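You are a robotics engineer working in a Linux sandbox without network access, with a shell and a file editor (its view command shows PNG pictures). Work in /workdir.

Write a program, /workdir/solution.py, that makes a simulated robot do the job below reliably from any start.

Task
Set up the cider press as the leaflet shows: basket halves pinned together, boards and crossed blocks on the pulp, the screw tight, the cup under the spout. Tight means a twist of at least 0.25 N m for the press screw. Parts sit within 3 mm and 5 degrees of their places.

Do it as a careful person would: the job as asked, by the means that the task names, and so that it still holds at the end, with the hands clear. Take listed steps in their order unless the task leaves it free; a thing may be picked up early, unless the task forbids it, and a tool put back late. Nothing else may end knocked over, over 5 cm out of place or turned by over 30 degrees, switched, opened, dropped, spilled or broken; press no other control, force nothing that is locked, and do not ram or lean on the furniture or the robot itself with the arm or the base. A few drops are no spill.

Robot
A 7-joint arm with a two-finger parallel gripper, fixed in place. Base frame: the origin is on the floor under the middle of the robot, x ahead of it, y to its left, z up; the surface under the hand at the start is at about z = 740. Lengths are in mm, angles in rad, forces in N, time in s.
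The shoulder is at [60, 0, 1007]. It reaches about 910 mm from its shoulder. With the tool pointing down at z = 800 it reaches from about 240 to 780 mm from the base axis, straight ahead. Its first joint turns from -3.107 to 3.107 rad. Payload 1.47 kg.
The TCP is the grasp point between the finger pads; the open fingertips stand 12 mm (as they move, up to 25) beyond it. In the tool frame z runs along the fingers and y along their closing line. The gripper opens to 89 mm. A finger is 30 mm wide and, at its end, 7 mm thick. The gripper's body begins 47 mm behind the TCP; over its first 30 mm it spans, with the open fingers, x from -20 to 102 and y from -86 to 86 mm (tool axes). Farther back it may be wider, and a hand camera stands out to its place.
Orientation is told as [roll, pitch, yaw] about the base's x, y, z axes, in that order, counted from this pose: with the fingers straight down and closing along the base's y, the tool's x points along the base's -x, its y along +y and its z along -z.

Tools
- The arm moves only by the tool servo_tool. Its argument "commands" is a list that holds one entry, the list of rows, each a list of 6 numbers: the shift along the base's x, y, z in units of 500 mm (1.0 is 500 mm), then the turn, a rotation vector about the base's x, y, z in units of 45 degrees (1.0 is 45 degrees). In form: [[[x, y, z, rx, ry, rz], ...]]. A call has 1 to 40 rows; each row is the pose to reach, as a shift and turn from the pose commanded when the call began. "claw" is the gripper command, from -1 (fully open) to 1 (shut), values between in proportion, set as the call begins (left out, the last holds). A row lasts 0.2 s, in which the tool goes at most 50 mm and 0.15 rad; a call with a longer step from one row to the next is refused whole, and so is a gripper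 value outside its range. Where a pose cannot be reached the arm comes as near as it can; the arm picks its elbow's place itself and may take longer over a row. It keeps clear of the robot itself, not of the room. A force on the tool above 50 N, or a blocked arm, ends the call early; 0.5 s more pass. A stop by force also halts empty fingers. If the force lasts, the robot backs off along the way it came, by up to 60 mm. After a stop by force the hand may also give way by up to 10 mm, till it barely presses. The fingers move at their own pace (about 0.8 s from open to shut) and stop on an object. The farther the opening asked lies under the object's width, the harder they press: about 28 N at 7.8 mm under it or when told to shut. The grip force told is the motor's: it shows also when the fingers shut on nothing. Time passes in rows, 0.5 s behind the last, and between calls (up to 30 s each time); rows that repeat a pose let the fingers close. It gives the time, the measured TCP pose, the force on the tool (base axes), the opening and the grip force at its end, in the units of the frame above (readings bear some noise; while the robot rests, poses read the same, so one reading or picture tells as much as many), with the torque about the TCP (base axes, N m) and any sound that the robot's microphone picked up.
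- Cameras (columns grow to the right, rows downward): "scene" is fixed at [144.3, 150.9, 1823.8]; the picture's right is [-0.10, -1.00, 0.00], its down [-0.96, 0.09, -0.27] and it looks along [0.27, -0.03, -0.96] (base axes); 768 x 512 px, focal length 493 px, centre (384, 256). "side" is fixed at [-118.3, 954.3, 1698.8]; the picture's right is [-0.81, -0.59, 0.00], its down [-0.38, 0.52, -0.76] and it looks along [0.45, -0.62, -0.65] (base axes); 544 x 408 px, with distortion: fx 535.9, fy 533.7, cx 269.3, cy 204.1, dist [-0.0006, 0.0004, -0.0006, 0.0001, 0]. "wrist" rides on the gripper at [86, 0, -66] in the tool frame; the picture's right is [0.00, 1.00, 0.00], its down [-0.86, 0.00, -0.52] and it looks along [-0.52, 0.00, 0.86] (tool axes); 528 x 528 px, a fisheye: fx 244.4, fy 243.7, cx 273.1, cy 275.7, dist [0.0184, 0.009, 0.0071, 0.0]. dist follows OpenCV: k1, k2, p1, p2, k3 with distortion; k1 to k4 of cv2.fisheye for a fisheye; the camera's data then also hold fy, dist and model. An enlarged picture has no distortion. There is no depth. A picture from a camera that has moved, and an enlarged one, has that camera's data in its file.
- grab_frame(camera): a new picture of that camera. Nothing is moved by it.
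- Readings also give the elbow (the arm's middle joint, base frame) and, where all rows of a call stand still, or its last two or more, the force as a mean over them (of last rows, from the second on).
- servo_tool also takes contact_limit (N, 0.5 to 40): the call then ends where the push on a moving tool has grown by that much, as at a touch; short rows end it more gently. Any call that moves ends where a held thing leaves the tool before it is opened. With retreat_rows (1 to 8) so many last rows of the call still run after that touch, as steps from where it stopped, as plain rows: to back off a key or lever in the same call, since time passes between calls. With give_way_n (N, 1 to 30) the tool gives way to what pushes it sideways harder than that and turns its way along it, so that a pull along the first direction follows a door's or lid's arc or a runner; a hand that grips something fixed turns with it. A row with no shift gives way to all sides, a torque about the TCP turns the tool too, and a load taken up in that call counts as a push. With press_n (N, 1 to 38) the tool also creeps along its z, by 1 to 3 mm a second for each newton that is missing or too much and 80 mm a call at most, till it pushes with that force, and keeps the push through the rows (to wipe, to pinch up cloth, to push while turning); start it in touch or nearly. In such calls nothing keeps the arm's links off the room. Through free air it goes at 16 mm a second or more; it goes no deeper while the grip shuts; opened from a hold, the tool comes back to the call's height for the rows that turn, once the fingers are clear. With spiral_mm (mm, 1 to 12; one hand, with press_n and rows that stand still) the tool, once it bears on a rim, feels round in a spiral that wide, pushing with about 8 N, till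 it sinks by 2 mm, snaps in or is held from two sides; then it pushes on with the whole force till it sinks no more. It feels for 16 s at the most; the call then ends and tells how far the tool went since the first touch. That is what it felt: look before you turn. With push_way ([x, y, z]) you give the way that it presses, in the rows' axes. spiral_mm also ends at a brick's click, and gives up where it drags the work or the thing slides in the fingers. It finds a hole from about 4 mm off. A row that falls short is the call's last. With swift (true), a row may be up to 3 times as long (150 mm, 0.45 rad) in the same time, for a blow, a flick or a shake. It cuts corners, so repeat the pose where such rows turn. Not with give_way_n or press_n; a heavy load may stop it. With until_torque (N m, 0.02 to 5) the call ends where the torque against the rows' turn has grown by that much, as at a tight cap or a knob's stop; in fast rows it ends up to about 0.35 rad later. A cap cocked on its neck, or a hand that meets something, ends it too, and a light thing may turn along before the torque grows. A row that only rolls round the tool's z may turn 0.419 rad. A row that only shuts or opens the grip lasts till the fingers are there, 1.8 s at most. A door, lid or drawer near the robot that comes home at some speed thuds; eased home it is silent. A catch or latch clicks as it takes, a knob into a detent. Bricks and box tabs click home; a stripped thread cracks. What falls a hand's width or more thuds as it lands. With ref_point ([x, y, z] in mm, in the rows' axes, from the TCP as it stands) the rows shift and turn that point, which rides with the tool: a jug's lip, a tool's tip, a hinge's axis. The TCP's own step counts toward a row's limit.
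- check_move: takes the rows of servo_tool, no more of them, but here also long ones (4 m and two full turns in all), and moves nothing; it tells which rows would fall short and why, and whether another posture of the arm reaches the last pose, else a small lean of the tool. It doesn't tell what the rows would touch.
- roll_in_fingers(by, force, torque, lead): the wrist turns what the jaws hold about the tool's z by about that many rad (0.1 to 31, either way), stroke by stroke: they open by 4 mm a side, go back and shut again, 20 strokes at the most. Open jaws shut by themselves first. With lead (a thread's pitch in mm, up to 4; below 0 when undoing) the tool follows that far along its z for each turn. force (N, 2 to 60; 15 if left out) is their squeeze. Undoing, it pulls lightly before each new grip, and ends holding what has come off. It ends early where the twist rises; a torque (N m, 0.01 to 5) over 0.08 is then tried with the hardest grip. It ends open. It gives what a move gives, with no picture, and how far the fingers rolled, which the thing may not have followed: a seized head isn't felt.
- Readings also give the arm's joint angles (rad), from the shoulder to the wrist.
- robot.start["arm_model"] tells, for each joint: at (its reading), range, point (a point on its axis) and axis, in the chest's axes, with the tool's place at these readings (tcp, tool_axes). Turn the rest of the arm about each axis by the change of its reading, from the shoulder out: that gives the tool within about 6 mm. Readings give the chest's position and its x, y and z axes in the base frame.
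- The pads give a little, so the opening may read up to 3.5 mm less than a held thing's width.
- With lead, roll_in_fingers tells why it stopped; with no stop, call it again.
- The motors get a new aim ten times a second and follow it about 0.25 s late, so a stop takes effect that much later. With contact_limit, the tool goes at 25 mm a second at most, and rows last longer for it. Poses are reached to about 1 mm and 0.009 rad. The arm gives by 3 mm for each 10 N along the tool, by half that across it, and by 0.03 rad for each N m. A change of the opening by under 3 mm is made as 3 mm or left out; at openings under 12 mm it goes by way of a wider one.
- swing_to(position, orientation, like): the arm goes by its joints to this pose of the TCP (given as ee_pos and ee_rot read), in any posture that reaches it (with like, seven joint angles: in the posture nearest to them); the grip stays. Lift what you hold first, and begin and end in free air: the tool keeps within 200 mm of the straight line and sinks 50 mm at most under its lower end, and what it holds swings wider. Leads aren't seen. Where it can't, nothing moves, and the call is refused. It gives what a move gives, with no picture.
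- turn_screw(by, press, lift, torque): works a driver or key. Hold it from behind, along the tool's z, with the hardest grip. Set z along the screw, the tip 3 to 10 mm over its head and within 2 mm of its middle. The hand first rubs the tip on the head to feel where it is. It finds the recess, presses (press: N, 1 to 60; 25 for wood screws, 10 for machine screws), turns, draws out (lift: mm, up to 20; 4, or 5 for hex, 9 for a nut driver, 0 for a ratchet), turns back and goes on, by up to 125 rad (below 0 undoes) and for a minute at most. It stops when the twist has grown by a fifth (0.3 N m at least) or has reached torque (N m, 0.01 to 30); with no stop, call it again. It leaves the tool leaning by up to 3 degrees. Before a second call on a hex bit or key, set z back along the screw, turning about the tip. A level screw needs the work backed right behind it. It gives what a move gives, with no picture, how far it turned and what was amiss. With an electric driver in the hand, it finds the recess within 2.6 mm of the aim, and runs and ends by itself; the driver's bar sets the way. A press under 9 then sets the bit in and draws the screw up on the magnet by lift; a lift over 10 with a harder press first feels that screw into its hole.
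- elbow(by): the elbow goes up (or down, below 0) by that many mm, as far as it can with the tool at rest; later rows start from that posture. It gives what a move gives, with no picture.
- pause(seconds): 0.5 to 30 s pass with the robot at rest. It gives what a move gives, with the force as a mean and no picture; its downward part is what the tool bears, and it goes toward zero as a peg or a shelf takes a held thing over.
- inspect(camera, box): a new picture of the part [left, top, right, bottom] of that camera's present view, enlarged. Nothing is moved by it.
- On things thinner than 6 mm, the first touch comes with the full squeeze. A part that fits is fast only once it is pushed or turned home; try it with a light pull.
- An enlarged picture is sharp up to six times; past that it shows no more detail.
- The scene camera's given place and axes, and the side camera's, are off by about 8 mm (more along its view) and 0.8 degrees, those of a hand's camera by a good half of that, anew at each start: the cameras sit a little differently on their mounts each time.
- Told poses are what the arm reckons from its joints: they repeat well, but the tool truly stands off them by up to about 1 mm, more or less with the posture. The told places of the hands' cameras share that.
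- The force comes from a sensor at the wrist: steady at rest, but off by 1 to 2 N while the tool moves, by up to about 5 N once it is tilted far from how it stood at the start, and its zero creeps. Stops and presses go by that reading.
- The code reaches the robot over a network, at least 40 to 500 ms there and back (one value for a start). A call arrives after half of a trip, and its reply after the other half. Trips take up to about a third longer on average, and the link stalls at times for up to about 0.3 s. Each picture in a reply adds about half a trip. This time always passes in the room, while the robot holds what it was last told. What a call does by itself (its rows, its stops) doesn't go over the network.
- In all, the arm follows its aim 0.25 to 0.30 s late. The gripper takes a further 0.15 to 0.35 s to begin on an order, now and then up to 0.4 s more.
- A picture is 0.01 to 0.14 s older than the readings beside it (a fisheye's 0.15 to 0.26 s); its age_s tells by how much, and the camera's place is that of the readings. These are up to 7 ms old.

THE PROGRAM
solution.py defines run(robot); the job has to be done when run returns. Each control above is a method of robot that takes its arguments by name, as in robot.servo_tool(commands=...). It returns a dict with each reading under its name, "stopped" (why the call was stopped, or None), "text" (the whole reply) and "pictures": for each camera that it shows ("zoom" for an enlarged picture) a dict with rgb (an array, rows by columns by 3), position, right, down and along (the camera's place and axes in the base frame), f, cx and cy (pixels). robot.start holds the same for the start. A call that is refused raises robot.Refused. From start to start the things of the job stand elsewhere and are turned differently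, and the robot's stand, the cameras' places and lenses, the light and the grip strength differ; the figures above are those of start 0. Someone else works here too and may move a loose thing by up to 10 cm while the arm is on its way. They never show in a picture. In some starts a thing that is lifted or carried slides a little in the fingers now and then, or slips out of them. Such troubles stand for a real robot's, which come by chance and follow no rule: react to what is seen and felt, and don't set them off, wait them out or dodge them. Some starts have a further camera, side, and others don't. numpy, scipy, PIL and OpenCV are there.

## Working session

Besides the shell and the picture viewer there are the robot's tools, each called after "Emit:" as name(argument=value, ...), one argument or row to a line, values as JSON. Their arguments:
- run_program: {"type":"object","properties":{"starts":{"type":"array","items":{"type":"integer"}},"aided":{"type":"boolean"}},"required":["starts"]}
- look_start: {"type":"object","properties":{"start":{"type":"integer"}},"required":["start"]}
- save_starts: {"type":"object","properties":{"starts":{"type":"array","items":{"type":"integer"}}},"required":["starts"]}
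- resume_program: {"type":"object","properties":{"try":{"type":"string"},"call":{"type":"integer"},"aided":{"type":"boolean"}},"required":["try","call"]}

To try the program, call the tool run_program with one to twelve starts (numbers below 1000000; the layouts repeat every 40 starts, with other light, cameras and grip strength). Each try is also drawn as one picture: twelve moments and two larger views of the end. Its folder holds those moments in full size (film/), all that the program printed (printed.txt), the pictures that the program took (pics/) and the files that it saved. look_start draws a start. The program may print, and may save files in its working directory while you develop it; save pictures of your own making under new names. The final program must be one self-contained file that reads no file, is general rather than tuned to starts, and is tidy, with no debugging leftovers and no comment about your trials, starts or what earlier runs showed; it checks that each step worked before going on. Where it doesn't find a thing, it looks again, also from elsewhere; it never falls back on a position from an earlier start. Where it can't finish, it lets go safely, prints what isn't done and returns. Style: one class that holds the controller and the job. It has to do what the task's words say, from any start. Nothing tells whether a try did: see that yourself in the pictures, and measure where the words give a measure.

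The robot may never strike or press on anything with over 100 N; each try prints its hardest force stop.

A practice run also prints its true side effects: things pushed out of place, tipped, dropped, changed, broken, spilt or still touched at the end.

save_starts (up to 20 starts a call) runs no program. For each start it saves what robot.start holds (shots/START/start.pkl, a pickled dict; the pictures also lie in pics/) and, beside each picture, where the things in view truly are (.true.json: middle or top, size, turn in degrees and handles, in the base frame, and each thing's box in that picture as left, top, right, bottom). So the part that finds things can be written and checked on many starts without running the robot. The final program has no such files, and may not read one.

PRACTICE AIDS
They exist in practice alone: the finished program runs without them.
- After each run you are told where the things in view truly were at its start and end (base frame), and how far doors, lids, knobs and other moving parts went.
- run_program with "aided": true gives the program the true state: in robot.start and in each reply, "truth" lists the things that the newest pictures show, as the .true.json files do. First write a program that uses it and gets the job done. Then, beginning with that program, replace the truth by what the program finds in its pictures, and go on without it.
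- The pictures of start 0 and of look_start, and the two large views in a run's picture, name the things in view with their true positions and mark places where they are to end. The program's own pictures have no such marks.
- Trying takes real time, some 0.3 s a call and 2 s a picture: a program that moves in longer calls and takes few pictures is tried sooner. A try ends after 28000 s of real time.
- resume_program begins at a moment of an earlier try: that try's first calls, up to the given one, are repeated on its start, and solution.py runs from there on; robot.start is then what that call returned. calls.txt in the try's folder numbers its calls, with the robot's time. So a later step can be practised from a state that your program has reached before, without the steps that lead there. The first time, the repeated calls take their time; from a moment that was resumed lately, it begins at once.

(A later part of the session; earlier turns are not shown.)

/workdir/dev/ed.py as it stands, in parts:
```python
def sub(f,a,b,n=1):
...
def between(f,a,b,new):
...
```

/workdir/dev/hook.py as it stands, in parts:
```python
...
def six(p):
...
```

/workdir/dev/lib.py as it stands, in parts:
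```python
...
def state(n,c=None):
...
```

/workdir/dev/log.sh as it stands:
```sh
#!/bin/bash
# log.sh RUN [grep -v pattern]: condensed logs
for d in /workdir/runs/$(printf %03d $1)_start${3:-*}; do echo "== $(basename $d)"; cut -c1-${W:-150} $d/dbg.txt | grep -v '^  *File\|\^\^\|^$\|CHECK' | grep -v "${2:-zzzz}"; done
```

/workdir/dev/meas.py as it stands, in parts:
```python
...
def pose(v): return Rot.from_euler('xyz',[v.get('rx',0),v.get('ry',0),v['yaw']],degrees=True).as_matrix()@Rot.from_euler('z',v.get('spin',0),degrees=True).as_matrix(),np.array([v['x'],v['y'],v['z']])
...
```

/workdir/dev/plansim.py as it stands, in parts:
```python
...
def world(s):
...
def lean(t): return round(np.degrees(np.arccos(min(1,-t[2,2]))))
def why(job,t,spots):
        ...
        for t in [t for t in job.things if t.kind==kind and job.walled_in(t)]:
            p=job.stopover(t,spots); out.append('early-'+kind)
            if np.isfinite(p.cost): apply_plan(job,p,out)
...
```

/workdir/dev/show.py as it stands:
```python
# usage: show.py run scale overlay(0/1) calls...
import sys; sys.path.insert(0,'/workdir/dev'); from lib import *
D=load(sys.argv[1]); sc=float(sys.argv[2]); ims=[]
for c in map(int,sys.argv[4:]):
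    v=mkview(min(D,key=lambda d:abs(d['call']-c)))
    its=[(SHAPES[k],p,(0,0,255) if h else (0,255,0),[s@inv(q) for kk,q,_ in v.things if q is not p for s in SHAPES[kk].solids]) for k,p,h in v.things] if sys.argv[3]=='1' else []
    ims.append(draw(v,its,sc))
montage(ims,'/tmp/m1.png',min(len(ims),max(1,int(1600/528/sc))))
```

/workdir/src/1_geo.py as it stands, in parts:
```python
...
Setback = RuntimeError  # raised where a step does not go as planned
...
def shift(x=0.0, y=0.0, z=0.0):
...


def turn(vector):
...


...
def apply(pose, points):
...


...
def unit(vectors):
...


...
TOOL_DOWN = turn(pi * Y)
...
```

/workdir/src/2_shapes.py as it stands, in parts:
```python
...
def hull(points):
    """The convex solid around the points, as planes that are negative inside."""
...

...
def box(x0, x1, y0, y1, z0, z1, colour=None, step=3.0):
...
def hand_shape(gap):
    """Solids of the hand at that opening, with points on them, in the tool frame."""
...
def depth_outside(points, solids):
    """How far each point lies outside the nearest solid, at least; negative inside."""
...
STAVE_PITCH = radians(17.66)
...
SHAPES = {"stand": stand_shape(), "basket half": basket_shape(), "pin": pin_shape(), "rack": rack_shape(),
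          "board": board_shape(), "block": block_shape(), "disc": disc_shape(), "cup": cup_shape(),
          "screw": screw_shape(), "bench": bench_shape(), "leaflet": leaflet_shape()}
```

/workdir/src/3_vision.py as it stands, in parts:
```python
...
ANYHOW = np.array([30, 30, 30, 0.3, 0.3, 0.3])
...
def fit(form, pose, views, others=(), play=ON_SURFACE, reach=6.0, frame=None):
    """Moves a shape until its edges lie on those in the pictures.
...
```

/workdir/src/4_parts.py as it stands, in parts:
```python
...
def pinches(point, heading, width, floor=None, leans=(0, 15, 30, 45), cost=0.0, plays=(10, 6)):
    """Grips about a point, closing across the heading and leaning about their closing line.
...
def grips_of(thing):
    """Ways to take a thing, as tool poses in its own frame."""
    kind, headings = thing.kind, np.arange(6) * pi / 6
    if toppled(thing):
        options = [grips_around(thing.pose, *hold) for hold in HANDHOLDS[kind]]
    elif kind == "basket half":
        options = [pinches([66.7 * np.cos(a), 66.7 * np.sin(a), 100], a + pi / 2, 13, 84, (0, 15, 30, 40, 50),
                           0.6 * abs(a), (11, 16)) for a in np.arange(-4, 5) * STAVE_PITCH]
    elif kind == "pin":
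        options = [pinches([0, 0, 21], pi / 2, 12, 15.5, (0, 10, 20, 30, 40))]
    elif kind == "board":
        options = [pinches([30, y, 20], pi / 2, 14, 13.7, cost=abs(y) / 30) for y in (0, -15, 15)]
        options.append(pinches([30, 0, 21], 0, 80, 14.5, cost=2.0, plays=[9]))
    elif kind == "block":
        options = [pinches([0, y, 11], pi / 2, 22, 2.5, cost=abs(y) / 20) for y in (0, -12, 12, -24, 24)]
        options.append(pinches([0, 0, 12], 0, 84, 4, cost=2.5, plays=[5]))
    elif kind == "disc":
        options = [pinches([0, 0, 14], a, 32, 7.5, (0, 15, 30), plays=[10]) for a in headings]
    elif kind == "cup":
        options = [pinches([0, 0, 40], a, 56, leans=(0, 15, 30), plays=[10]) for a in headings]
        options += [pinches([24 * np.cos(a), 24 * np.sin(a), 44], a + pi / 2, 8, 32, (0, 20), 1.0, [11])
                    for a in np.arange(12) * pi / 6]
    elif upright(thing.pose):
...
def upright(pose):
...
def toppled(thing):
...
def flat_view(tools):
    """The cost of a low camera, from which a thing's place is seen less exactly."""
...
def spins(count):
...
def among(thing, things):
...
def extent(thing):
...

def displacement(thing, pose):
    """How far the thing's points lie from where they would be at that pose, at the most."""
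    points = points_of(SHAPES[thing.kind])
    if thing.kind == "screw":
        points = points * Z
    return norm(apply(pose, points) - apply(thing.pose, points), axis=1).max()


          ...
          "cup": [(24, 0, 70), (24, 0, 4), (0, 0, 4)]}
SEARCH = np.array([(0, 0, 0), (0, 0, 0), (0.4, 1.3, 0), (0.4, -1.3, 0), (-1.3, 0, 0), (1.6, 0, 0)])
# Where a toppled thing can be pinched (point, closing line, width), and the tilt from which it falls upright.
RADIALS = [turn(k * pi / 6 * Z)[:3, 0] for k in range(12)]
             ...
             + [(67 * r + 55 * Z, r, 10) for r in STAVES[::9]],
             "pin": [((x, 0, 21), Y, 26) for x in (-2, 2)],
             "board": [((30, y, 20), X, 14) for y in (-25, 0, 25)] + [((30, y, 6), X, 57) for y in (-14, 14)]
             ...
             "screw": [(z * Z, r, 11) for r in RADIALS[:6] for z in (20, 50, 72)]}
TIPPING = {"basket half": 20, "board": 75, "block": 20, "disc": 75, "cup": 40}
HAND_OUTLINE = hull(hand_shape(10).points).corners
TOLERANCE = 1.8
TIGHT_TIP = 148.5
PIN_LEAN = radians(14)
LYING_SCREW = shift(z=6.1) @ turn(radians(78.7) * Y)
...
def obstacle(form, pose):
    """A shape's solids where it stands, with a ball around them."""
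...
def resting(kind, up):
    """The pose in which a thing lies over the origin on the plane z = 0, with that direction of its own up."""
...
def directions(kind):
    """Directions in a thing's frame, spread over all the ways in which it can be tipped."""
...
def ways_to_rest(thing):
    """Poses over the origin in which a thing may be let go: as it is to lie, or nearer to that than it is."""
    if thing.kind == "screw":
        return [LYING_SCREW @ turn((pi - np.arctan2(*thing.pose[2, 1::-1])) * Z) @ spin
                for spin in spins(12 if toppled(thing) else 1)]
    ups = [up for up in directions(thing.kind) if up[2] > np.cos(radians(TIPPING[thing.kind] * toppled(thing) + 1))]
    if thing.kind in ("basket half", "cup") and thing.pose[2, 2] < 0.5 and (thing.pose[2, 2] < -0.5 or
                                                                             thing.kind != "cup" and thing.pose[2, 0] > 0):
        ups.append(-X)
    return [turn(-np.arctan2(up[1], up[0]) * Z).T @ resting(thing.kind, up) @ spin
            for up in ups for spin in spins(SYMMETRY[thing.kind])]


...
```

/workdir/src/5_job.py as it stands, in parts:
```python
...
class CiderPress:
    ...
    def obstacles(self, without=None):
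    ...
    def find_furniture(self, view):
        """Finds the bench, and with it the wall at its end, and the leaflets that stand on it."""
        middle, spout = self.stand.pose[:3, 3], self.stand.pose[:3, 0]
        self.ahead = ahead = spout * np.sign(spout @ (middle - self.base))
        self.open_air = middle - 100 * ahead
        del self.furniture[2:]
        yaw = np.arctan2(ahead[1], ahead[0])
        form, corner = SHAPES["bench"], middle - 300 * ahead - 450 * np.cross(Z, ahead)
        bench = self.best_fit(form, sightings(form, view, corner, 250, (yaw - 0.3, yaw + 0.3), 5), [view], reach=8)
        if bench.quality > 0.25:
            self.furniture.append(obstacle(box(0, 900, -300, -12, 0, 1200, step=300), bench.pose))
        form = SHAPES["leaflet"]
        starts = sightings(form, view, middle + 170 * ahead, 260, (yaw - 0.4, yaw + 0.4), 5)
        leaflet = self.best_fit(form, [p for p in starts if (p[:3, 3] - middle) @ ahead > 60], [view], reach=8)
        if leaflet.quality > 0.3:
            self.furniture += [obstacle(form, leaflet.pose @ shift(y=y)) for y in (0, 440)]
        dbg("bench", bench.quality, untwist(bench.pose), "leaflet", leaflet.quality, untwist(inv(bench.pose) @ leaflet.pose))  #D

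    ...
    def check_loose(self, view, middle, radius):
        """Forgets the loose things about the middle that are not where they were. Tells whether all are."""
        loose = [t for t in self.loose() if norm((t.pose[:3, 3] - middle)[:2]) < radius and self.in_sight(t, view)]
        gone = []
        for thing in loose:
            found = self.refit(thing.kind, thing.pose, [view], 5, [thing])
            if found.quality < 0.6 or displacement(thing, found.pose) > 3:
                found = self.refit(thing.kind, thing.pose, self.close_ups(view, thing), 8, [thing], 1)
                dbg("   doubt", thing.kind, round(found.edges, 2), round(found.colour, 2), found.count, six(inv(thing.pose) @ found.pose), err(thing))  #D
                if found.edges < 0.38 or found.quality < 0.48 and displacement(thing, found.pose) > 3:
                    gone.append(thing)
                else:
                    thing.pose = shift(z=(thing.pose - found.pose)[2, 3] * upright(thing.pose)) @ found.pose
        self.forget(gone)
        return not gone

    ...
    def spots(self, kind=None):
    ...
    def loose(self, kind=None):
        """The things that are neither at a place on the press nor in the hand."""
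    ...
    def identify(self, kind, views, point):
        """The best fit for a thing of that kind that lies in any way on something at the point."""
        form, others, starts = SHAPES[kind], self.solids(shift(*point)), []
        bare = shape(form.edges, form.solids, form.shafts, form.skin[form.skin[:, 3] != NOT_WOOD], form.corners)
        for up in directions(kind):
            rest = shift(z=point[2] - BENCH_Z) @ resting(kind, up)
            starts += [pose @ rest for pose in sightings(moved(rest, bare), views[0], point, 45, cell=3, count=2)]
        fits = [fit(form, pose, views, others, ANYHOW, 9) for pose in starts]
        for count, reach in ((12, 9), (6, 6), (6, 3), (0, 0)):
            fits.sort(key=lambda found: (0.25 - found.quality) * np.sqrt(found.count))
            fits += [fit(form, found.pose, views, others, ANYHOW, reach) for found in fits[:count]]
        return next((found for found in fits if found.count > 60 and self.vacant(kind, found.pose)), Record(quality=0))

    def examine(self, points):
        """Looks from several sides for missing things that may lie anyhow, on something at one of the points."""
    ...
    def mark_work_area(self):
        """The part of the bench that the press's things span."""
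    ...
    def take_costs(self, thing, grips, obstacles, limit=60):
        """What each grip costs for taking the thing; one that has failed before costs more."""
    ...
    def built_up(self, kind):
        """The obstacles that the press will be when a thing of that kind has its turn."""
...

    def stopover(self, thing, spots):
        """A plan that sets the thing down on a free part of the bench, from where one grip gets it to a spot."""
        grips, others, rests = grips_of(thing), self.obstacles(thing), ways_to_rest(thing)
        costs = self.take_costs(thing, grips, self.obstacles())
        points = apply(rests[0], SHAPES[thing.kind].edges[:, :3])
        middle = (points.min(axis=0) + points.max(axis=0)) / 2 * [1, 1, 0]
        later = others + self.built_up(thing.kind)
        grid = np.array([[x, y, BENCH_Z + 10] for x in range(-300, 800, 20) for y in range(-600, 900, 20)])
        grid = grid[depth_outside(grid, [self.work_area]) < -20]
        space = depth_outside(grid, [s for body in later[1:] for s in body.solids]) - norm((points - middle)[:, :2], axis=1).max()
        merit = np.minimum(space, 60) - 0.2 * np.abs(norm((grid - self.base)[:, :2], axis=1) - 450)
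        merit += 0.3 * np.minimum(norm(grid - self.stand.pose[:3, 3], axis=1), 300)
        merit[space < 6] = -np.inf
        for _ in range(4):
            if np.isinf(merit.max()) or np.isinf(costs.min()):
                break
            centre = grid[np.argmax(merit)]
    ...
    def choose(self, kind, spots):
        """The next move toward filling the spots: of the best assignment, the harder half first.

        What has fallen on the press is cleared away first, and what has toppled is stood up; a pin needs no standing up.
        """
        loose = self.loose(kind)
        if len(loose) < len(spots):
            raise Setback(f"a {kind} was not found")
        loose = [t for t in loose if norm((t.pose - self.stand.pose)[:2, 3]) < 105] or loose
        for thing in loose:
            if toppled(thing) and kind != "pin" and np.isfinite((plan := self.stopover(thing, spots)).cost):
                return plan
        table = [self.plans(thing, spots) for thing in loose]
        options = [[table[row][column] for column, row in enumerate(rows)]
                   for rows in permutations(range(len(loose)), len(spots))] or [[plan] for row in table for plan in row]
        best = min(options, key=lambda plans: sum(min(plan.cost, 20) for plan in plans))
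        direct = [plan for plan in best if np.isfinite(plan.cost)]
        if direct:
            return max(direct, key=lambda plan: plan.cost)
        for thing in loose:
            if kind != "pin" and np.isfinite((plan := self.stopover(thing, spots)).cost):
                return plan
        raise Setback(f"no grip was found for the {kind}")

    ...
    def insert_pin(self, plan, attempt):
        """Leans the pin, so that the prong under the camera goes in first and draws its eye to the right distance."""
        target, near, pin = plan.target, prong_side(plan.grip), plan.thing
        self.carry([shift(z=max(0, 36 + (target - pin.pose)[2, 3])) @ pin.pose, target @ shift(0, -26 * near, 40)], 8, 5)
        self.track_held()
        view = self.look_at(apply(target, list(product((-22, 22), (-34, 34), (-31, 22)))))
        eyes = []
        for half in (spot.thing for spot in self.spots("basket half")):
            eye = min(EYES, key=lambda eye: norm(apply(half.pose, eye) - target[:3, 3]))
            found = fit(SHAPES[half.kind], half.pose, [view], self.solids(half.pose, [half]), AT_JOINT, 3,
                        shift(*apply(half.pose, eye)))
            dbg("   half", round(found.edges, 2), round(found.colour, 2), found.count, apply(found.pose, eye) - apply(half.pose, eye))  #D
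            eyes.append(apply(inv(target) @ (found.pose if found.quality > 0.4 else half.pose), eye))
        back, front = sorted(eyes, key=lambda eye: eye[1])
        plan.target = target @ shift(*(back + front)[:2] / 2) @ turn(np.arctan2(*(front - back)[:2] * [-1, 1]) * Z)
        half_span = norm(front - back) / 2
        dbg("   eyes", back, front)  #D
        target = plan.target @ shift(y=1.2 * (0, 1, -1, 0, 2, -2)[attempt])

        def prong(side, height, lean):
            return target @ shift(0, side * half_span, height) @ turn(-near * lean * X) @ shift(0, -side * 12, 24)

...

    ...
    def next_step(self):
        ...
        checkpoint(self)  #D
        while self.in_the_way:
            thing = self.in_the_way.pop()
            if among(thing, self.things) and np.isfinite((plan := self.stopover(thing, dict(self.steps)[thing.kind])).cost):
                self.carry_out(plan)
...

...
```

```bash
cd /workdir; W=170 dev/log.sh 23 'track\|held\|press\|bias\|short\|stop\|review\|half 0\|eyes\|route\|cand' | cut -c1-170
```

```text
== 023_start11
  0 stand 0.62
  0 DROPS ['basket half', 'block', 'screw', 'disc']
  5 stand 0.67
  5 bench 0.46 [ 223.71 -413.38  740.01   -0.     -0.      0.01] leaflet 0.95 [455.65 400.39  -0.     0.     0.    -0.  ]
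 16 calibration [ 2.33 -5.01  3.45] [-3.46 -0.7   3.72] [0.96 0.93 0.88 0.87 0.96] [0.49 0.48 0.21 0.53 0.45]
 16 bench 0.43 [ 360.92 -410.25  740.      0.      0.      0.  ] leaflet 0.88 [313.43 395.66   0.    -0.    -0.    -0.  ]
 59    doubt pin 0.85 0.0 187 [-1.7 -0.5 -0.2 | -0.0 0.0 -0.1] E(-0.7 -1.3 -0.0) z40.0
 61 missing []
 61 grip basket half [66.7 0.0 108.9 | -0.0 -0.0 -90.0] 24 0.74 to [-0.2 0.0 84.0 | 0.0 0.0 0.0] 
 66    joints [-0.39  0.09  0.63 -0.02 -0.44  0.06  0.22]
 68    joints [-0.39  0.09  0.64 -0.01 -0.44  0.06  0.22]
 76 INJECT basket half [549. 286. 133.]
 77    TEXT heard: thud
 78 SETBACK injected
 86    doubt pin 0.69 0.3 120 [0.6 -0.8 -0.1 | -0.0 -0.0 2.2] E(-0.1 -1.0 -0.0) z40.0
 86    novel [68.1  42.67  8.6   6.83  5.02  4.86] [539. 259.] [634. 256.] [ 979. -536.] [ 894. -484.]
 97    identify basket half 4 [539. 260.   6.] 0.59 1768 [580.9 282.6 850.0 | 131.9 -122.4 0.1] E(-11.3 -2.9 0.0) z110.0
 97 missing []
100 grip basket half [5.4 67.2 1.0 | -162.0 14.9 67.0] 24 6.36 to [500.2 -119.8 812.1 | 100.8 41.8 -100.8] 
110 SETBACK the basket half is not where it was
116    doubt pin 0.69 0.37 106 [2.3 -0.2 -0.1 | -0.0 -0.0 0.1] E(-1.0 0.5 -0.0) z40.0
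116    novel [34.74 23.29 20.96 19.56 19.3  19.28] [640. 230.] [1082.  547.] [855. 717.] [1150.  220.]
127    identify basket half 4 [640. 230.   6.] 0.72 1674 [583.5 260.7 740.1 | 0.1 -0.2 -83.3] E(0.8 -0.5 0.2) z0.1
127 missing []
130 grip basket half [63.6 20.2 108.9 | -0.0 -0.0 -72.3] 24 0.94 to [0.2 0.0 84.0 | 0.0 0.0 180.0] 
141 SETBACK something has been moved near the basket half
148 missing []
153 grip basket half [63.6 -20.2 108.9 | -0.0 -0.0 -107.7] 24 0.93 to [0.2 0.0 84.0 | 0.0 0.0 180.0] 
177 grip basket half [63.6 -20.2 108.9 | 0.0 -0.0 72.3] 24 0.93 to [-0.2 0.0 84.0 | 0.0 0.0 0.0] 
203 grip pin [0.0 0.0 40.4 | -0.0 -0.0 -90.0] 22 1.31 to [0.0 -83.0 182.0 | 0.0 0.0 90.0] 
207    doubt pin 1.0 0.0 107 [-2.6 0.2 -0.2 | 0.0 -0.0 0.0] E(-1.4 -1.8 -0.0) z40.0
208    doubt pin 0.95 0.09 120 [-1.6 0.6 -0.3 | -0.0 0.0 -5.9] E(-1.0 -1.6 -0.0) z40.0
245 grip pin [0.0 0.0 40.4 | -0.0 -0.0 -90.0] 22 1.06 to [0.0 83.0 182.0 | 0.0 0.0 90.0] 
273 grip board [30.0 0.0 38.6 | -0.0 -0.0 -90.0] 24 2.08 to [0.4 0.0 159.0 | 0.0 0.0 0.0] 
300 grip board [30.0 0.0 38.6 | -0.0 -0.0 -90.0] 24 2.25 to [-0.4 0.0 159.0 | 0.0 0.0 180.0] 
326 grip block [-0.0 -0.0 27.4 | 0.0 -0.0 90.0] 32 2.13 to [0.0 -26.0 185.0 | 0.0 0.0 90.0] 
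328    joints [-0.65 -0.07  0.64 -0.    0.27  0.03 -0.21]
340 INJECT block [446. 183. 268.]
341    TEXT heard: thud
342 SETBACK injected
347    novel [29.54  7.94  3.82  2.28  2.1 ] [318. 197.] [ 301. -358.] [1151.  207.] [423.  54.]
362    identify block 4 [317. 197.   6.] 0.96 440 [299.1 210.5 760.7 | -107.5 143.6 0.8] E(0.2 0.7 0.7) z20.7
362 missing []
365 grip block [0.0 5.2 30.5 | -11.8 11.8 89.4] 32 2.91 to [0.0 -26.0 185.0 | 0.0 0.0 90.0] 
393 grip block [-0.0 -5.2 30.5 | 11.8 -11.8 89.4] 32 2.82 to [0.0 26.0 185.0 | 0.0 0.0 90.0] 
417 grip block [0.0 5.2 30.5 | -11.8 11.8 89.4] 32 2.76 to [0.0 26.0 185.0 | 0.0 0.0 90.0] NUDGE 2.2
437 grip block [-0.0 6.8 30.5 | 11.8 -11.8 89.4] 32 3.28 to [-26.0 0.0 205.0 | 0.0 0.0 0.0] 
461 grip block [0.0 11.9 31.6 | -23.5 23.5 87.8] 32 3.07 to [26.0 0.0 205.0 | 0.0 0.0 0.0] 
488 grip disc [0.0 0.0 32.0 | -0.0 -0.0 -120.0] 42 1.7 to [0.0 0.0 225.0 | 0.0 0.0 0.0] 
495    doubt screw 0.66 0.51 149 [0.8 -0.8 0.9 | -0.4 -0.5 1.5] E(-1.1 1.1 1.0) z8.2
506 INJECT disc [ 452. -280.  259.]
507    TEXT heard: thud
508 SETBACK injected
515    doubt cup 0.93 0.87 238 [-0.4 -0.2 -0.3 | 0.0 0.0 0.0] E(0.3 0.3 0.0) z0.0
515    novel [54.42  3.38] [ 480. -215.] [1150.  207.]
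526    identify disc 4 [ 480. -217.    6.] 0.91 872 [487.4 -221.1 740.0 | 0.1 -0.2 168.7] E(0.4 0.9 -0.0) z-0.0
526 missing []
529 grip disc [-2.8 -4.9 35.1 | 15.7 9.1 -119.2] 42 1.9 to [0.0 0.0 225.0 | 0.0 0.0 0.0] 
553 grip screw [-11.4 6.0 72.0 | -21.9 -88.0 -21.9] 25 7.41 to [416.7 -303.3 746.1 | -12.4 82.6 60.5] 
559    doubt screw 0.75 0.67 215 [0.8 -3.1 0.8 | -0.2 -1.1 9.7] E(1.5 2.3 0.7) z7.2
568 INJECT screw [ 305. -192.  143.]
569    TEXT heard: thud
570 SETBACK injected
579    doubt cup 0.89 0.87 235 [-0.0 -0.2 -0.1 | 0.0 0.0 0.0] E(-0.2 0.0 0.0) z0.0
579    novel [63.84  3.92  3.69  2.11] [ 486. -209.] [1149.   79.] [211.  31.] [1149.  241.]
588    identify screw 4 [ 486. -210.    6.] 0.71 726 [573.9 -151.1 745.8 | 26.3 -74.4 19.4] E(0.3 0.9 0.2) z5.8
588 missing []
593 grip screw [7.5 1.0 120.9 | -73.0 -5.0 -156.6] 63 1.78 to [0.0 0.0 162.0 | 0.0 0.0 0.0] 
595    joints [ 0.69 -0.02 -0.68  0.   -0.07 -0.03  0.05]
624    screw 0.83 [0.1 0.3 161.4 | 0.0 -0.0 27.5] E(0.2 0.6 0.9) z161.4
626    roll None 18.5 [515.6, 70.3, 1021.4]
627    roll the twist at the wrist rose to the torque asked for 7.17 [516.1, 70.7, 1018.2]
629    screw 0.89 [-0.1 0.3 149.2 | 0.0 -0.0 -8.9] E(0.4 0.6 0.7) z149.2
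633 grip cup [12.0 20.8 56.7 | 0.0 -0.0 150.0] 19 2.0 to [135.0 0.0 16.0 | 0.0 0.0 0.0] 
635    joints [-0.66 -0.01  0.66  0.    0.03  0.   -0.02]
639    joints [-0.66  0.01  0.66  0.   -0.04 -0.    0.03]
659 END time 1359.9 real 1304 cpu 283
== 023_start7
  0 stand 0.84
  0 DROPS ['pin', 'disc', 'cup']
  2 stand 0.88
  2 bench 0.48 [ 376.48 -407.87  740.01   -0.      0.     -0.  ] leaflet 0.63 [699.93 409.25  -0.     0.    -0.     0.  ]
 10    joints [-0.54  0.08  0.7  -0.   -0.27  0.04  0.16]
 15 calibration [-0.1 -0.2 -2.2] [-1.75  3.45  0.67] [0.95 0.92 0.94 0.84 0.92] [0.67 0.65 0.46 0.76 0.72]
 15 bench 0.41 [ 374.87 -411.24  740.01   -0.     -0.      0.01] leaflet 0.63 [703.69 407.1   -0.     0.     0.    -0.01]
 27    joints [ 0.52  0.09 -0.79  0.03  0.35 -0.1  -0.19]
 37 missing []
 37 grip basket half [60.3 30.4 112.7 | -37.4 27.3 102.7] 29 3.72 to [0.2 0.0 84.0 | 0.0 0.0 180.0] 
 42    joints [-0.51  0.17  0.85  0.04 -0.73 -0.17  0.35]
 49 SETBACK something has been moved near the basket half
 59 missing []
 62 grip basket half [66.8 10.1 112.7 | 25.2 34.5 -69.2] 29 3.38 to [-0.2 0.0 84.0 | 0.0 0.0 0.0] 
 64    joints [ 0.33  0.07 -0.61  0.04  0.61 -0.12 -0.24]
 66    joints [ 0.33  0.07 -0.6   0.04  0.61 -0.12 -0.25]
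 74    joints [ 0.6   0.05 -0.71  0.02  0.17 -0.09 -0.09]
100 SETBACK the basket half did not go down into its place
110 missing []
115 grip basket half [58.8 32.4 113.1 | 14.3 27.7 -53.4] 24 2.46 to [-0.2 0.0 84.0 | 0.0 0.0 0.0] 
147 grip basket half [66.7 0.0 108.9 | -0.0 -0.0 -90.0] 24 1.0 to [-0.2 0.0 84.0 | 0.0 0.0 0.0] NUDGE 1.9
167 grip basket half [50.1 44.7 113.1 | -32.7 16.9 121.9] 24 2.0 to [0.2 0.0 84.0 | 0.0 0.0 180.0] 
194 grip pin [-0.0 -3.8 42.6 | 7.9 7.9 -89.8] 22 1.4 to [0.0 -83.0 182.0 | 0.0 0.0 90.0] 
206 INJECT pin [ 456. -133.  255.]
207    TEXT heard: thud
208 SETBACK injected
215    doubt block 0.77 0.7 137 [-4.8 0.4 -0.0 | -0.0 0.0 -1.0] E(3.2 0.8 -0.0) z-0.0
217    doubt screw 0.81 0.76 186 [1.5 1.8 -0.5 | 0.2 -0.3 -7.8] E(-2.5 -0.6 -0.3) z21.7
217    novel [22.41  6.95  5.63  5.4   5.15  5.11] [487. -55.] [1135. -340.] [872. 660.] [412. 493.]
226    identify pin 4 [487. -55.   6.] 0.77 574 [475.8 -52.2 758.1 | -51.3 106.5 94.1] E(-1.3 -0.2 0.8) z18.1
226 missing []
231 grip pin [-0.0 -8.4 44.0 | 15.7 15.7 -89.0] 22 1.72 to [0.0 -83.0 182.0 | 0.0 0.0 90.0] 
263 SETBACK no grip was found for the pin
264 missing []
267 SETBACK no grip was found for the pin
268 missing []
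271 SETBACK no grip was found for the pin
272 missing []
275 SETBACK no grip was found for the pin
276 missing []
279 SETBACK no grip was found for the pin
280 missing []
283 SETBACK no grip was found for the pin
285 END time 466.8 real 411 cpu 60
```

```bash
cd /workdir; export OMP_NUM_THREADS=1; W=150 dev/log.sh 23 'zzz' 7 | sed -n '/^ 62 grip/,/^147 grip/p' | grep -v joints | cut -c1-135; cat > /tmp/a.py <<'EOF1'
import sys; sys.path.insert(0,'/workdir/dev'); from plansim import *
job=state('23_7'); t=job.loose('pin')[0]; print(six(t.pose), t.pose[2,:3]); print(why(job,t,[s for s in job.spots('pin') if not s.thing]))
EOF1
python3 /tmp/a.py; python3 dev/show.py 23_7 0.75 1 220 222 224 226
```

```text
 62 grip basket half [66.8 10.1 112.7 | 25.2 34.5 -69.2] 29 3.38 to [-0.2 0.0 84.0 | 0.0 0.0 0.0] 
 67    track basket half 0.82 0.86 350 [-1.5 0.3 -0.0 | 0.0 -0.0 -0.1]
 69    track basket half 0.87 0.89 241 [0.1 -0.2 -0.0 | -0.0 -0.0 -0.0]
 72    track basket half 0.41 0.9 183 [3.3 -7.4 -0.0 | -0.0 0.0 3.0]
 72    bias 14.4 [-4.3 -0.0 4.1 | -0.4 0.0 0.2] E(-1.8 2.4 -1.0) z-0.0 
 75    held 0.65 0.99 193 [0.6 0.0 -0.7 | -0.2 -0.3 0.2] 14.4 T(0.3 0.2 0.1) M(0.5 0.0 -0.8) tilt 2/0
 76    press 0.84 250 [-1.8 0.7 0.0 | -0.0 0.0 -0.0]
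 78    held 0.64 0.91 192 [-0.5 -0.0 0.4 | -0.4 2.0 0.6] 14.4 T(1.7 -0.2 2.3) M(1.7 -0.2 1.2) tilt 3/2
 79    stop stopped in row 13: the force on the tool changed b of 16 [4.1 -0.3 -6.6 | -0.0 -0.3 0.2] [-0.4 -0.2 -1.3]
 80    held 0.61 0.89 192 [0.1 -0.1 0.2 | -0.1 0.2 0.1] 14.4 T(1.6 -0.8 3.0) M(2.0 -0.3 1.6) tilt 2/0
 80    short 7.5 [-0.4 -0.2 -1.3] E(-2.2 3.5 0.6) z91.5
 82    held 0.62 0.88 192 [0.3 -0.1 -0.2 | -0.1 0.3 0.1] 14.4 T(1.9 -0.5 2.7) M(2.3 -0.2 1.3) tilt 2/1
 83    stop stopped in row 10: the force on the tool changed b of 14 [4.7 0.0 -6.0 | 0.2 0.2 0.4] [-0.1  0.1 -1.4]
 84    held 0.62 0.87 192 [-0.0 -0.0 0.2 | 0.0 0.1 0.0] 14.4 T(1.7 -0.9 2.8) M(2.3 -0.3 1.5) tilt 2/0
 84    short 7.8 [-0.1  0.1 -1.4] E(-2.2 3.0 0.6) z91.8
 86    held 0.59 0.87 192 [-0.2 -0.1 0.2 | -0.0 0.2 0.0] 14.4 T(2.1 -1.0 3.4) M(2.2 -0.3 1.6) tilt 2/0
 87    stop stopped in row 10: the force on the tool changed b of 14 [4.9 -0.5 -6.3 | -0.4 0.1 0.1] [-0.2 -0.2 -1.7]
 88    held 0.64 0.87 192 [0.4 -0.1 -0.3 | -0.1 0.2 0.1] 14.4 T(1.9 -1.0 3.7) M(2.9 -0.3 1.2) tilt 2/1
 88    short 7.0 [-0.2 -0.2 -1.7] E(-2.5 3.6 1.3) z91.0
 90    held 0.6 0.88 192 [-0.1 -0.1 0.3 | -0.1 0.2 0.1] 14.4 T(2.3 -0.5 3.3) M(2.5 -0.3 1.8) tilt 2/0
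 91    stop stopped in row 11: the force on the tool changed b of 14 [4.4 -0.4 -5.5 | 0.4 0.1 0.2] [-0.3 -0.2 -0.1]
 92    held 0.57 0.9 195 [0.3 -0.0 -0.3 | -0.2 0.0 0.1] 14.4 T(2.2 -0.7 4.0) M(2.8 -0.3 1.6) tilt 2/0
 92    short 7.1 [-0.3 -0.2 -0.1] E(-2.2 3.7 0.9) z91.1
 94    held 0.57 0.9 195 [-0.1 -0.1 -0.1 | -0.2 0.1 0.2] 14.4 T(2.2 -0.5 4.0) M(2.5 -0.4 1.9) tilt 2/0
 95    stop stopped in row 10: the force on the tool changed b of 13 [5.0 -0.5 -5.5 | 0.5 -0.1 0.3] [-0.6 -0.5 -0.5]
 96    held 0.56 0.91 195 [0.2 -0.0 -0.3 | -0.2 -0.0 0.2] 14.4 T(2.2 -0.9 3.2) M(2.7 -0.3 1.6) tilt 2/0
 96    short 7.5 [-0.6 -0.5 -0.5] E(-2.2 3.1 0.3) z91.5
 98    held 0.6 0.91 195 [1.0 -0.0 -1.4 | -0.2 0.0 0.2] 14.4 T(2.0 -0.6 3.2) M(3.6 -0.4 0.5) tilt 2/0
 99    stop stopped in row 10: the force on the tool changed b of 14 [4.6 -0.1 -6.8 | 0.2 0.7 0.2] [-0.4  0.  -0.1]
100    held 0.55 0.95 193 [-0.2 -0.0 -0.1 | -0.3 -0.2 0.2] 14.4 T(1.6 -0.5 3.8) M(3.3 -0.3 0.5) tilt 3/1
100    short 8.1 [-0.4  0.  -0.1] E(-1.8 3.1 2.9) z92.1
100 SETBACK the basket half did not go down into its place
101    route 1210.0 300 -18 74
103    held 0.59 0.98 181 [-1.6 -0.2 1.6 | -0.4 2.6 0.2] 14.1 T(3.2 -1.1 6.1) M(4.0 -0.4 4.1) tilt 4/3
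105    held 0.58 1.0 183 [-1.3 -0.1 1.0 | 0.1 1.0 -0.2] 14.1 T(3.5 -1.2 6.6) M(3.4 -0.5 5.7) tilt 2/1
107    held 0.47 0.97 186 [-4.7 -0.1 5.6 | -0.3 -0.2 0.3] 14.1 T(2.8 -0.8 5.7) M(-1.3 -0.5 11.4) tilt 2/0
107    short -6.9 [-0.2  0.   1.3] E(-2.3 2.4 -7.7) z-6.9
110 missing []
114    press 0.95 393 [-0.3 -0.9 0.0 | -0.0 -0.0 -0.1]
115    press 0.9 393 [0.2 -0.1 0.0 | -0.0 -0.0 -0.1]
115 grip basket half [58.8 32.4 113.1 | 14.3 27.7 -53.4] 24 2.46 to [-0.2 0.0 84.0 | 0.0 0.0 0.0] 
126    doubt basket half 0.91 0.95 391 [-3.4 0.8 -0.4 | -0.0 -0.0 2.1] E(-4.6 2.0 -0.0) z-0.0
128    track basket half 0.85 0.92 310 [0.2 0.1 -0.0 | -0.0 -0.0 0.1]
130    track basket half 0.84 0.91 297 [-0.2 -0.3 -0.0 | -0.0 -0.0 0.1]
133    track basket half 0.69 0.81 215 [2.3 -1.8 0.0 | 0.0 0.0 2.4]
133    bias 14.1 [-0.4 -0.1 0.8 | -0.3 -0.1 -0.1] E(-1.1 -0.7 -1.0) z-0.0 
136    held 0.68 0.93 215 [0.2 -0.1 -0.2 | -0.1 -0.2 0.1] 14.1 T(-0.4 0.5 0.7) M(0.1 -0.1 -0.3) tilt 1/0
137    press 0.82 273 [-0.9 0.5 0.0 | 0.0 -0.0 0.2]
139    held 0.64 0.91 212 [-0.7 -0.1 0.7 | -0.4 1.0 -0.2] 14.1 T(0.1 0.6 1.0) M(-0.1 0.4 1.6) tilt 1/1
141    held 0.65 0.94 206 [1.6 -0.1 -1.3 | -0.3 -2.4 -0.1] 14.1 T(-0.3 0.1 0.4) M(-0.4 0.6 -1.3) tilt 1/2
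141    short 0.5 [ 0.1 -0.2 -1. ] E(-2.2 -0.0 0.5) z84.5
146    press 0.89 381 [-0.4 -0.7 0.0 | -0.0 -0.0 0.1]
147    press 0.89 383 [0.3 0.1 0.0 | -0.0 -0.0 -0.0]
147    review basket half 0.89 263 [-3.1 2.1 -0.0 | -0.0 -0.0 -0.7] E(-0.7 0.8 -0.0) z84.0
147 grip basket half [66.7 0.0 108.9 | -0.0 -0.0 -90.0] 24 1.0 to [-0.2 0.0 84.0 | 0.0 0.0 0.0] NUDGE 1.9
[475.8 -52.2 756.8 | -51.3 106.5 94.1] [-0.74  0.66 -0.15]
   pin r=419 grips 720 reach 720 free 0 [(137, {'floor': -3, 'stand': -3}), (110, {'floor': -2, 'stand': -3}), (119, {'floor': -3, 'stand': -3}), (146, {'floor': -3, 'stand': -3})]
```

View /tmp/m1.png

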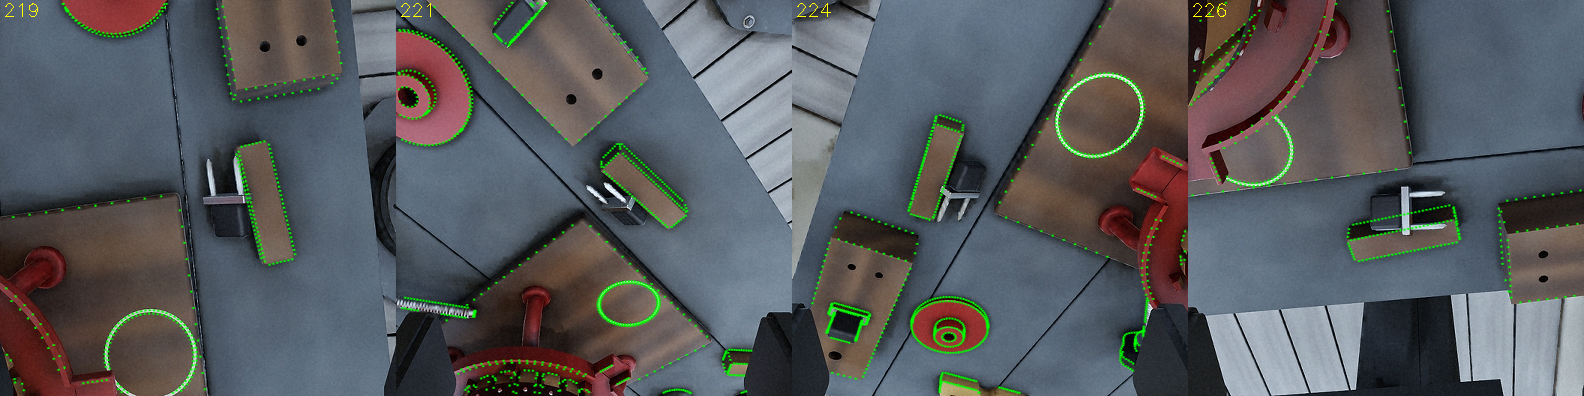

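```bash
cd /workdir/dev; export OMP_NUM_THREADS=1; cat > /tmp/e.py <<'EOF1'
import sys,re; sys.path.insert(0,'/workdir/dev')
from ed import *
between('4','''        options = [pinches([66.7 * np.cos(a)''','''    elif kind == "pin":''','''        options = [pinches([66.8 * np.cos(a), 66.8 * np.sin(a), z], a + pi / 2, 13, floor, [lean], 0.6 * abs(a), (11, 16))
                   for a in np.arange(-4, 5) * STAVE_PITCH for lean, z, floor in WALL_GRIPS]
''')
sub('4','''# Where a toppled''','''# Lean, height and fingertip height of grips whose pads span two staves of the basket evenly, and touch no third.
WALL_GRIPS = [(0, 100, 84), (15, 101, 84), (30, 104.5, 84), (40, 108.6, 88), (50, 111.5, 90)]
# Where a toppled''')
sub('4','''"pin": [((x, 0, 21), Y, 26) for x in (-2, 2)],''','''"pin": [((x, 0, 21), Y, 26) for x in (-2, 2)] + [((0, y, 21), X, 12) for y in (-5, 5)],''')
sub('4','''"disc": 75, "cup": 40}''','''"disc": 75, "cup": 40}
LOOKALIKES = {"basket half": [turn(k * STAVE_PITCH * Z) @ flip for k in (-1, 0, 1)
                              for flip in (np.eye(4), shift(z=109.6) @ turn(pi * X))],
              "block": [shift(-10, 0, 10) @ turn(pi / 2 * Y)], "cup": [shift(z=53.5) @ turn(pi * X)],
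              "screw": spins(18)[1:3]}''')
sub('4','''SEARCH = np.array([(0, 0, 0), (0, 0, 0), (0.4, 1.3, 0), (0.4, -1.3, 0), (-1.3, 0, 0), (1.6, 0, 0)])''',
'''SEARCH = np.array([(0, 0, 0), (0, 0, 0), (0.4, 1.3, 0), (0.4, -1.3, 0), (-1.3, 0, 0), (1.6, 0, 0),
                   (1, 3, 0), (1, -3, 0), (3.2, 0, 0), (-3, 0, 0)])''')
sub('5','''target = plan.target @ shift(y=1.2 * (0, 1, -1, 0, 2, -2)[attempt])''','''target = plan.target @ shift(*SEARCH[attempt] * 0.8)''')
sub('4','''    ups = [up for up in directions(thing.kind) if up[2] > np.cos(radians(TIPPING[thing.kind] * toppled(thing) + 1))]
    if thing.kind in ("basket half", "cup") and thing.pose[2, 2] < 0.5 and (thing.pose[2, 2] < -0.5 or
                                                                             thing.kind != "cup" and thing.pose[2, 0] > 0):
        ups.append(-X)
''','''    if thing.kind == "pin":
        return [resting("pin", up) for up in (X, -X, unit(X + Y), unit(X - Y), unit(Y - X), -unit(X + Y))]
    ups = [up for up in directions(thing.kind) if up[2] > np.cos(radians(TIPPING[thing.kind] * toppled(thing) + 1))]
    arched = thing.kind == "basket half" and thing.pose[2, 0] > -0.5 and toppled(thing)
    if arched or thing.kind in ("basket half", "cup") and thing.pose[2, 2] < -0.5:
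        ups.append(-X)
''')
sub('5','''        for count, reach in ((12, 9), (6, 6), (6, 3), (0, 0)):
            fits.sort(key=lambda found: (0.25 - found.quality) * np.sqrt(found.count))
            fits += [fit(form, found.pose, views, others, ANYHOW, reach) for found in fits[:count]]
''','''        for count, reach in ((12, 9), (6, 6), (6, 3), (0, 0)):
            fits.sort(key=lambda found: (0.25 - found.quality) * np.sqrt(found.count))
            starts = [found.pose for found in fits[:count]]
            starts += [pose @ change for pose in starts[:2] for change in LOOKALIKES.get(kind, [])]
            fits += [fit(form, pose, views, others, ANYHOW, reach) for pose in starts]
''')
sub('5','''        for thing in loose:
            if kind != "pin" and np.isfinite((plan := self.stopover(thing, spots)).cost):
                return plan
        raise Setback(f"no grip was found for the {kind}")
''','''        neighbours = [t for t in self.loose() if not among(t, loose) and t.kind != "rack" and
                      any(clearance(t, thing) < 45 for thing in loose)]
        for thing in loose + sorted(neighbours, key=lambda t: min(clearance(t, thing) for thing in loose)):
            if not (thing.kind == "pin" and upright(thing.pose)) and np.isfinite((plan := self.stopover(thing)).cost):
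                return plan
        raise Setback(f"no grip was found for the {kind}")
''')
sub('5','self.stopover(thing, spots)).cost','self.stopover(thing)).cost')
sub('5','self.stopover(thing, dict(self.steps)[thing.kind])','self.stopover(thing)')
sub('5','''    def stopover(self, thing, spots):''','''    def stopover(self, thing):''')
sub('5','''        later = others + self.built_up(thing.kind)
''','''        later = others + self.built_up(thing.kind)
        spots = [spot for spot in self.spots(thing.kind) if not spot.thing][-2:]
''')
sub('4','''def displacement(thing, pose):''','''def clearance(thing, other):
    return depth_outside(extent(thing), obstacle(SHAPES[other.kind], other.pose).solids).min()


def displacement(thing, pose):''')
sub('5','box(0, 900, -300, -12, 0, 1200, step=300)','box(-200, 900, -300, -12, 0, 1200, step=300)')
sub('/workdir/dev/plansim.py','job.stopover(t,spots)','job.stopover(t)')
EOF1
python3 /tmp/e.py; cat > /tmp/a.py <<'EOF1'
import sys; sys.path.insert(0,'/workdir/dev'); from plansim import *
job=state('23_7'); t=job.loose('pin')[0]; S=[s for s in job.spots('pin') if not s.thing]; print(why(job,t,S))
t0=time.time(); p=job.choose('pin',S); print(p.thing.kind,p.cost,bool(p.spot),six(p.grip.tool@TOOL_DOWN),p.grip.width,lean(p.thing.pose@p.grip.tool),lean(p.target@p.grip.tool),time.time()-t0)
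for up,yaw in product((X,unit(X+.18*Z),unit(X-.32*Z),Y),(0,1.5,3,4.5)):
    t.pose=shift(420,130,740)@turn(yaw*Z)@resting('pin',up); t0=time.time()
    try: p=job.choose('pin',S); print(up,yaw,p.thing.kind,round(p.cost,1),bool(p.spot),p.grip.width,lean(p.thing.pose@p.grip.tool),lean(p.target@p.grip.tool),flat_view(p.thing.pose@p.grip.tool).round(1),flat_view(p.target@p.grip.tool).round(1),round(time.time()-t0))
    except Setback: print(up,yaw,'none',why(job,t,S))
EOF1
python3 /tmp/a.py
```

```text
   pin r=419 grips 1440 reach 1248 free 0 [(137, {'floor': -3, 'stand': -3}), (110, {'floor': -2, 'stand': -3}), (119, {'floor': -3, 'stand': -3}), (146, {'floor': -3, 'stand': -3})]Traceback (most recent call last):
  File "/tmp/a.py", line 3, in <module>
    t0=time.time(); p=job.choose('pin',S); print(p.thing.kind,p.cost,bool(p.spot),six(p.grip.tool@TOOL_DOWN),p.grip.width,lean(p.thing.pose@p.grip.tool),lean(p.target@p.grip.tool),time.time()-t0)
                      ~~~~~~~~~~^^^^^^^^^
  File "/workdir/src/5_job.py", line 752, in choose
    raise Setback(f"no grip was found for the {kind}")
RuntimeError: no grip was found for the pin
```

```bash
cd /workdir/dev; export OMP_NUM_THREADS=1; cat > /tmp/a.py <<'EOF1'
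import sys; sys.path.insert(0,'/workdir/dev'); from plansim import *
job=state('23_7'); t=job.loose('pin')[0]; S=[s for s in job.spots('pin') if not s.thing]
b=min(job.loose('block'),key=lambda b:clearance(b,t)); print(clearance(b,t), apply(inv(b.pose),extent(t)).min(0), apply(inv(b.pose),extent(t)).max(0)); print(why(job,b,job.spots('block')[:1])); print(job.stopover(b).cost)
for up,yaw in product((X,unit(X+.18*Z),unit(X-.32*Z),Y),(0,1.5,3,4.5)):
    t.pose=shift(420,130,740)@turn(yaw*Z)@resting('pin',up); t0=time.time()
    try: p=job.choose('pin',S); print(up,yaw,p.thing.kind,round(p.cost,1),bool(p.spot),p.grip.width,lean(p.thing.pose@p.grip.tool),lean(p.target@p.grip.tool),flat_view(p.thing.pose@p.grip.tool).round(1),flat_view(p.target@p.grip.tool).round(1),round(time.time()-t0))
    except Setback: print(up,yaw,'none',why(job,t,S))
EOF1
python3 /tmp/a.py
```

```text
1.1918335 [  8.35 -36.32   0.26] [42.35 17.13 32.43]
   block r=392 grips 154 reach 144 free 2 leans [0, 15] put reach 4 [(15, {}), (15, {'basket half': -1}), (0, {'basket half': -1})]
inf
[1. 0. 0.] 0 pin 5.8 True 26 0 90 0.0 1.5 1
[1. 0. 0.] 1.5 pin 4.3 True 26 0 90 0.0 0.0 2
[1. 0. 0.] 3 pin 4.1 True 26 0 90 0.0 0.0 1
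[1. 0. 0.] 4.5 pin 4.0 True 26 0 90 0.0 0.0 1
[0.98 0.   0.18] 0 pin 5.4 True 26 0 80 0.0 1.5 1
[0.98 0.   0.18] 1.5 pin 3.3 True 26 0 80 0.0 0.0 2
[0.98 0.   0.18] 3 pin 3.4 True 26 0 80 0.0 0.0 1
[0.98 0.   0.18] 4.5 pin 3.9 True 26 0 80 0.0 0.0 2
[ 0.95  0.   -0.3 ] 0 pin 5.8 True 26 9 99 0.3 0.0 1
[ 0.95  0.   -0.3 ] 1.5 pin 4.7 True 26 0 108 0.0 0.0 2
[ 0.95  0.   -0.3 ] 3 pin 4.9 True 26 9 99 0.3 0.0 2
[ 0.95  0.   -0.3 ] 4.5 pin 4.6 True 26 9 99 0.3 0.0 2
[0. 1. 0.] 0 pin 10.2 False 12 0 45 0.0 0.4 17
[0. 1. 0.] 1.5 pin 10.1 False 12 9 46 0.0 0.2 20
[0. 1. 0.] 3 pin 10.1 False 12 0 45 0.0 0.4 19
[0. 1. 0.] 4.5 pin 10.1 False 12 0 45 0.0 0.4 20
```

```bash
cd /workdir/dev; export OMP_NUM_THREADS=1; cat > /tmp/a.py <<'EOF1'
import sys; sys.path.insert(0,'/workdir/dev'); from plansim import *
job=state('23_7'); t=job.loose('pin')[0]; S=[s for s in job.spots('pin') if not s.thing]
b=min(job.loose('block'),key=lambda b:clearance(b,t))
G=grips_of(b); c=job.take_costs(b,G,job.obstacles()); print([(six(G[k].tool@TOOL_DOWN),G[k].opening,c[k].round(1)) for k in np.flatnonzero(np.isfinite(c))])
o=job.best_put
def bp(*a):
    r=o(*a); print(len(a)>5,round(r.cost,1),end='; '); return r
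job.best_put=bp; print(job.stopover(b).cost)
EOF1
python3 /tmp/a.py | cut -c1-900
```

```text
[('[2.5 -0.0 21.3 | 23.5 -0.0 178.5]', 89, np.float64(6.1)), ('[0.0 -0.0 17.9 | 0.0 -0.0 180.0]', 89, np.float64(5.2))]
False inf; False inf; False inf; False inf; False inf; False inf; False inf; False inf; False inf; False inf; False inf; False inf; False inf; False inf; False inf; False inf; False inf; False inf; False inf; False inf; False inf; False inf; False inf; False inf; False inf; False inf; False inf; False inf; False inf; False inf; False inf; False inf; inf
```

```bash
cd /workdir/dev; export OMP_NUM_THREADS=1; cat > /tmp/e.py <<'EOF1'
import sys,re; sys.path.insert(0,'/workdir/dev')
from ed import *
sub('4','HAND_OUTLINE = hull(hand_shape(10).points).corners','HAND_OUTLINE = hull(np.minimum(hand_shape(10).points, [999, 999, 12])).corners')
sub('4','for y in (0, -12, 12, -24, 24)]','for y in (0, -12, 12, -24, 24, -36, 36)]')
sub('4','for x in (-2, 2)] + [((0, y, 21)','for x in (-0.6, 2)] + [((0, y, 21)')
EOF1
python3 /tmp/e.py; cat > /tmp/a.py <<'EOF1'
import sys; sys.path.insert(0,'/workdir/dev'); from plansim import *
job=state('23_7'); t=job.loose('pin')[0]; S=[s for s in job.spots('pin') if not s.thing]
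def show(name,kind,S):
    t0=time.time()
    try: p=job.choose(kind,S); print(name,p.thing.kind,round(p.cost,1),'direct' if p.spot else 'tilt %.0f'%np.degrees(np.arccos(p.target[2,2].clip(-1,1))),'w',p.grip.width,'leans',lean(p.thing.pose@p.grip.tool),lean(p.target@p.grip.tool),'t',round(time.time()-t0),flush=True)
    except Setback: print(name,kind,'none',why(job,job.loose(kind)[0],S)[:200],flush=True)
show('wedged','pin',S)
job=world(1); job.mark_work_area(); job.ahead=job.stand.pose[:3,0]*np.sign(job.stand.pose[:3,0]@(job.stand.pose[:3,3]-job.base))
job.things=[t for t in job.things if t.kind in('rack',)]
at=job.stand.pose[:3,3]+260*np.cross(Z,job.ahead)-60*job.ahead
up=lambda tilt,az=0:(turn(radians(az)*Z)@turn(radians(tilt)*Y))[:3,2]
for kind,u in [('block',up(90)),('block',up(90,90)),('disc',up(180)),('disc',up(155)),('cup',up(89)),('cup',up(180)),('board',up(146)),('board',up(160,180)),('board',up(90)),('basket half',up(90,180)),('basket half',up(90,0)),('basket half',up(90,140)),('basket half',up(180)),('screw',up(180))]:
    for yaw in (0.3,2):
        t=Record(kind=kind,pose=shift(*at)@turn(yaw*Z)@resting(kind,u)); job.things=job.things[:1]+[t]; show(str(u.round(1)),kind,job.spots(kind)[:1])
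EOF1
timeout 560 python3 /tmp/a.py
```

```text
wedged block 6.1 tilt 0 w 22 leans 15 15 t 9
[1. 0. 0.] block 7.0 tilt 18 w 84 leans 9 69 t 5
[1. 0. 0.] block 7.1 tilt 18 w 84 leans 9 69 t 5
[0. 1. 0.] block 3.3 tilt 18 w 22 leans 63 9 t 9
[0. 1. 0.] block 3.3 tilt 18 w 22 leans 18 60 t 8
[ 0.  0. -1.] disc 9.1 tilt 72 w 83 leans 36 72 t 9
[ 0.  0. -1.] disc 9.2 tilt 72 w 83 leans 36 72 t 9
[ 0.4  0.  -0.9] disc 6.8 tilt 72 w 83 leans 18 65 t 10
[ 0.4  0.  -0.9] disc 6.9 tilt 72 w 83 leans 18 65 t 8
[1. 0. 0.] cup 3.4 tilt 18 w 55 leans 0 73 t 14
[1. 0. 0.] cup 3.5 tilt 18 w 55 leans 9 71 t 14
[ 0.  0. -1.] cup 7.2 tilt 90 w 55 leans 63 27 t 21
[ 0.  0. -1.] cup 7.2 tilt 90 w 55 leans 63 27 t 21
[ 0.6  0.  -0.8] board none    board r=635 grips 2160 reach 1122 free 4 leans [171] put reach 0 []
[ 0.6  0.  -0.8] board none    board r=643 grips 2160 reach 874 free 0 [(110, {'floor': -1, 'board': -1}), (153, {'floor': -1}), (153, {'floor': -1}), (153, {'floor': -1})]
[-0.3  0.  -0.9] board 9.3 tilt 72 w 57 leans 33 82 t 4
[-0.3  0.  -0.9] board 8.7 tilt 72 w 57 leans 27 91 t 5
[1. 0. 0.] board 5.2 tilt 36 w 12 leans 0 59 t 8
[1. 0. 0.] board 5.2 tilt 36 w 12 leans 0 59 t 9
[-1.  0.  0.] basket half 1.9 tilt 18 w 10 leans 11 72 t 12
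[-1.  0.  0.] basket half 2.3 tilt 0 w 10 leans 14 81 t 12
[1. 0. 0.] basket half 5.3 tilt 18 w 13 leans 66 19 t 11
[1. 0. 0.] basket half 8.0 tilt 0 w 13 leans 38 63 t 10
[-0.8  0.6  0. ] basket half 2.9 tilt 0 w 10 leans 34 72 t 12
[-0.8  0.6  0. ] basket half 3.8 tilt 18 w 10 leans 31 70 t 11
[ 0.  0. -1.] basket half 6.5 tilt 90 w 13 leans 36 55 t 14
[ 0.  0. -1.] basket half 4.8 tilt 90 w 13 leans 9 81 t 13
[ 0.  0. -1.] screw 5.1 tilt 79 w 11 leans 63 38 t 13
[ 0.  0. -1.] screw 5.1 tilt 79 w 11 leans 63 38 t 13
```

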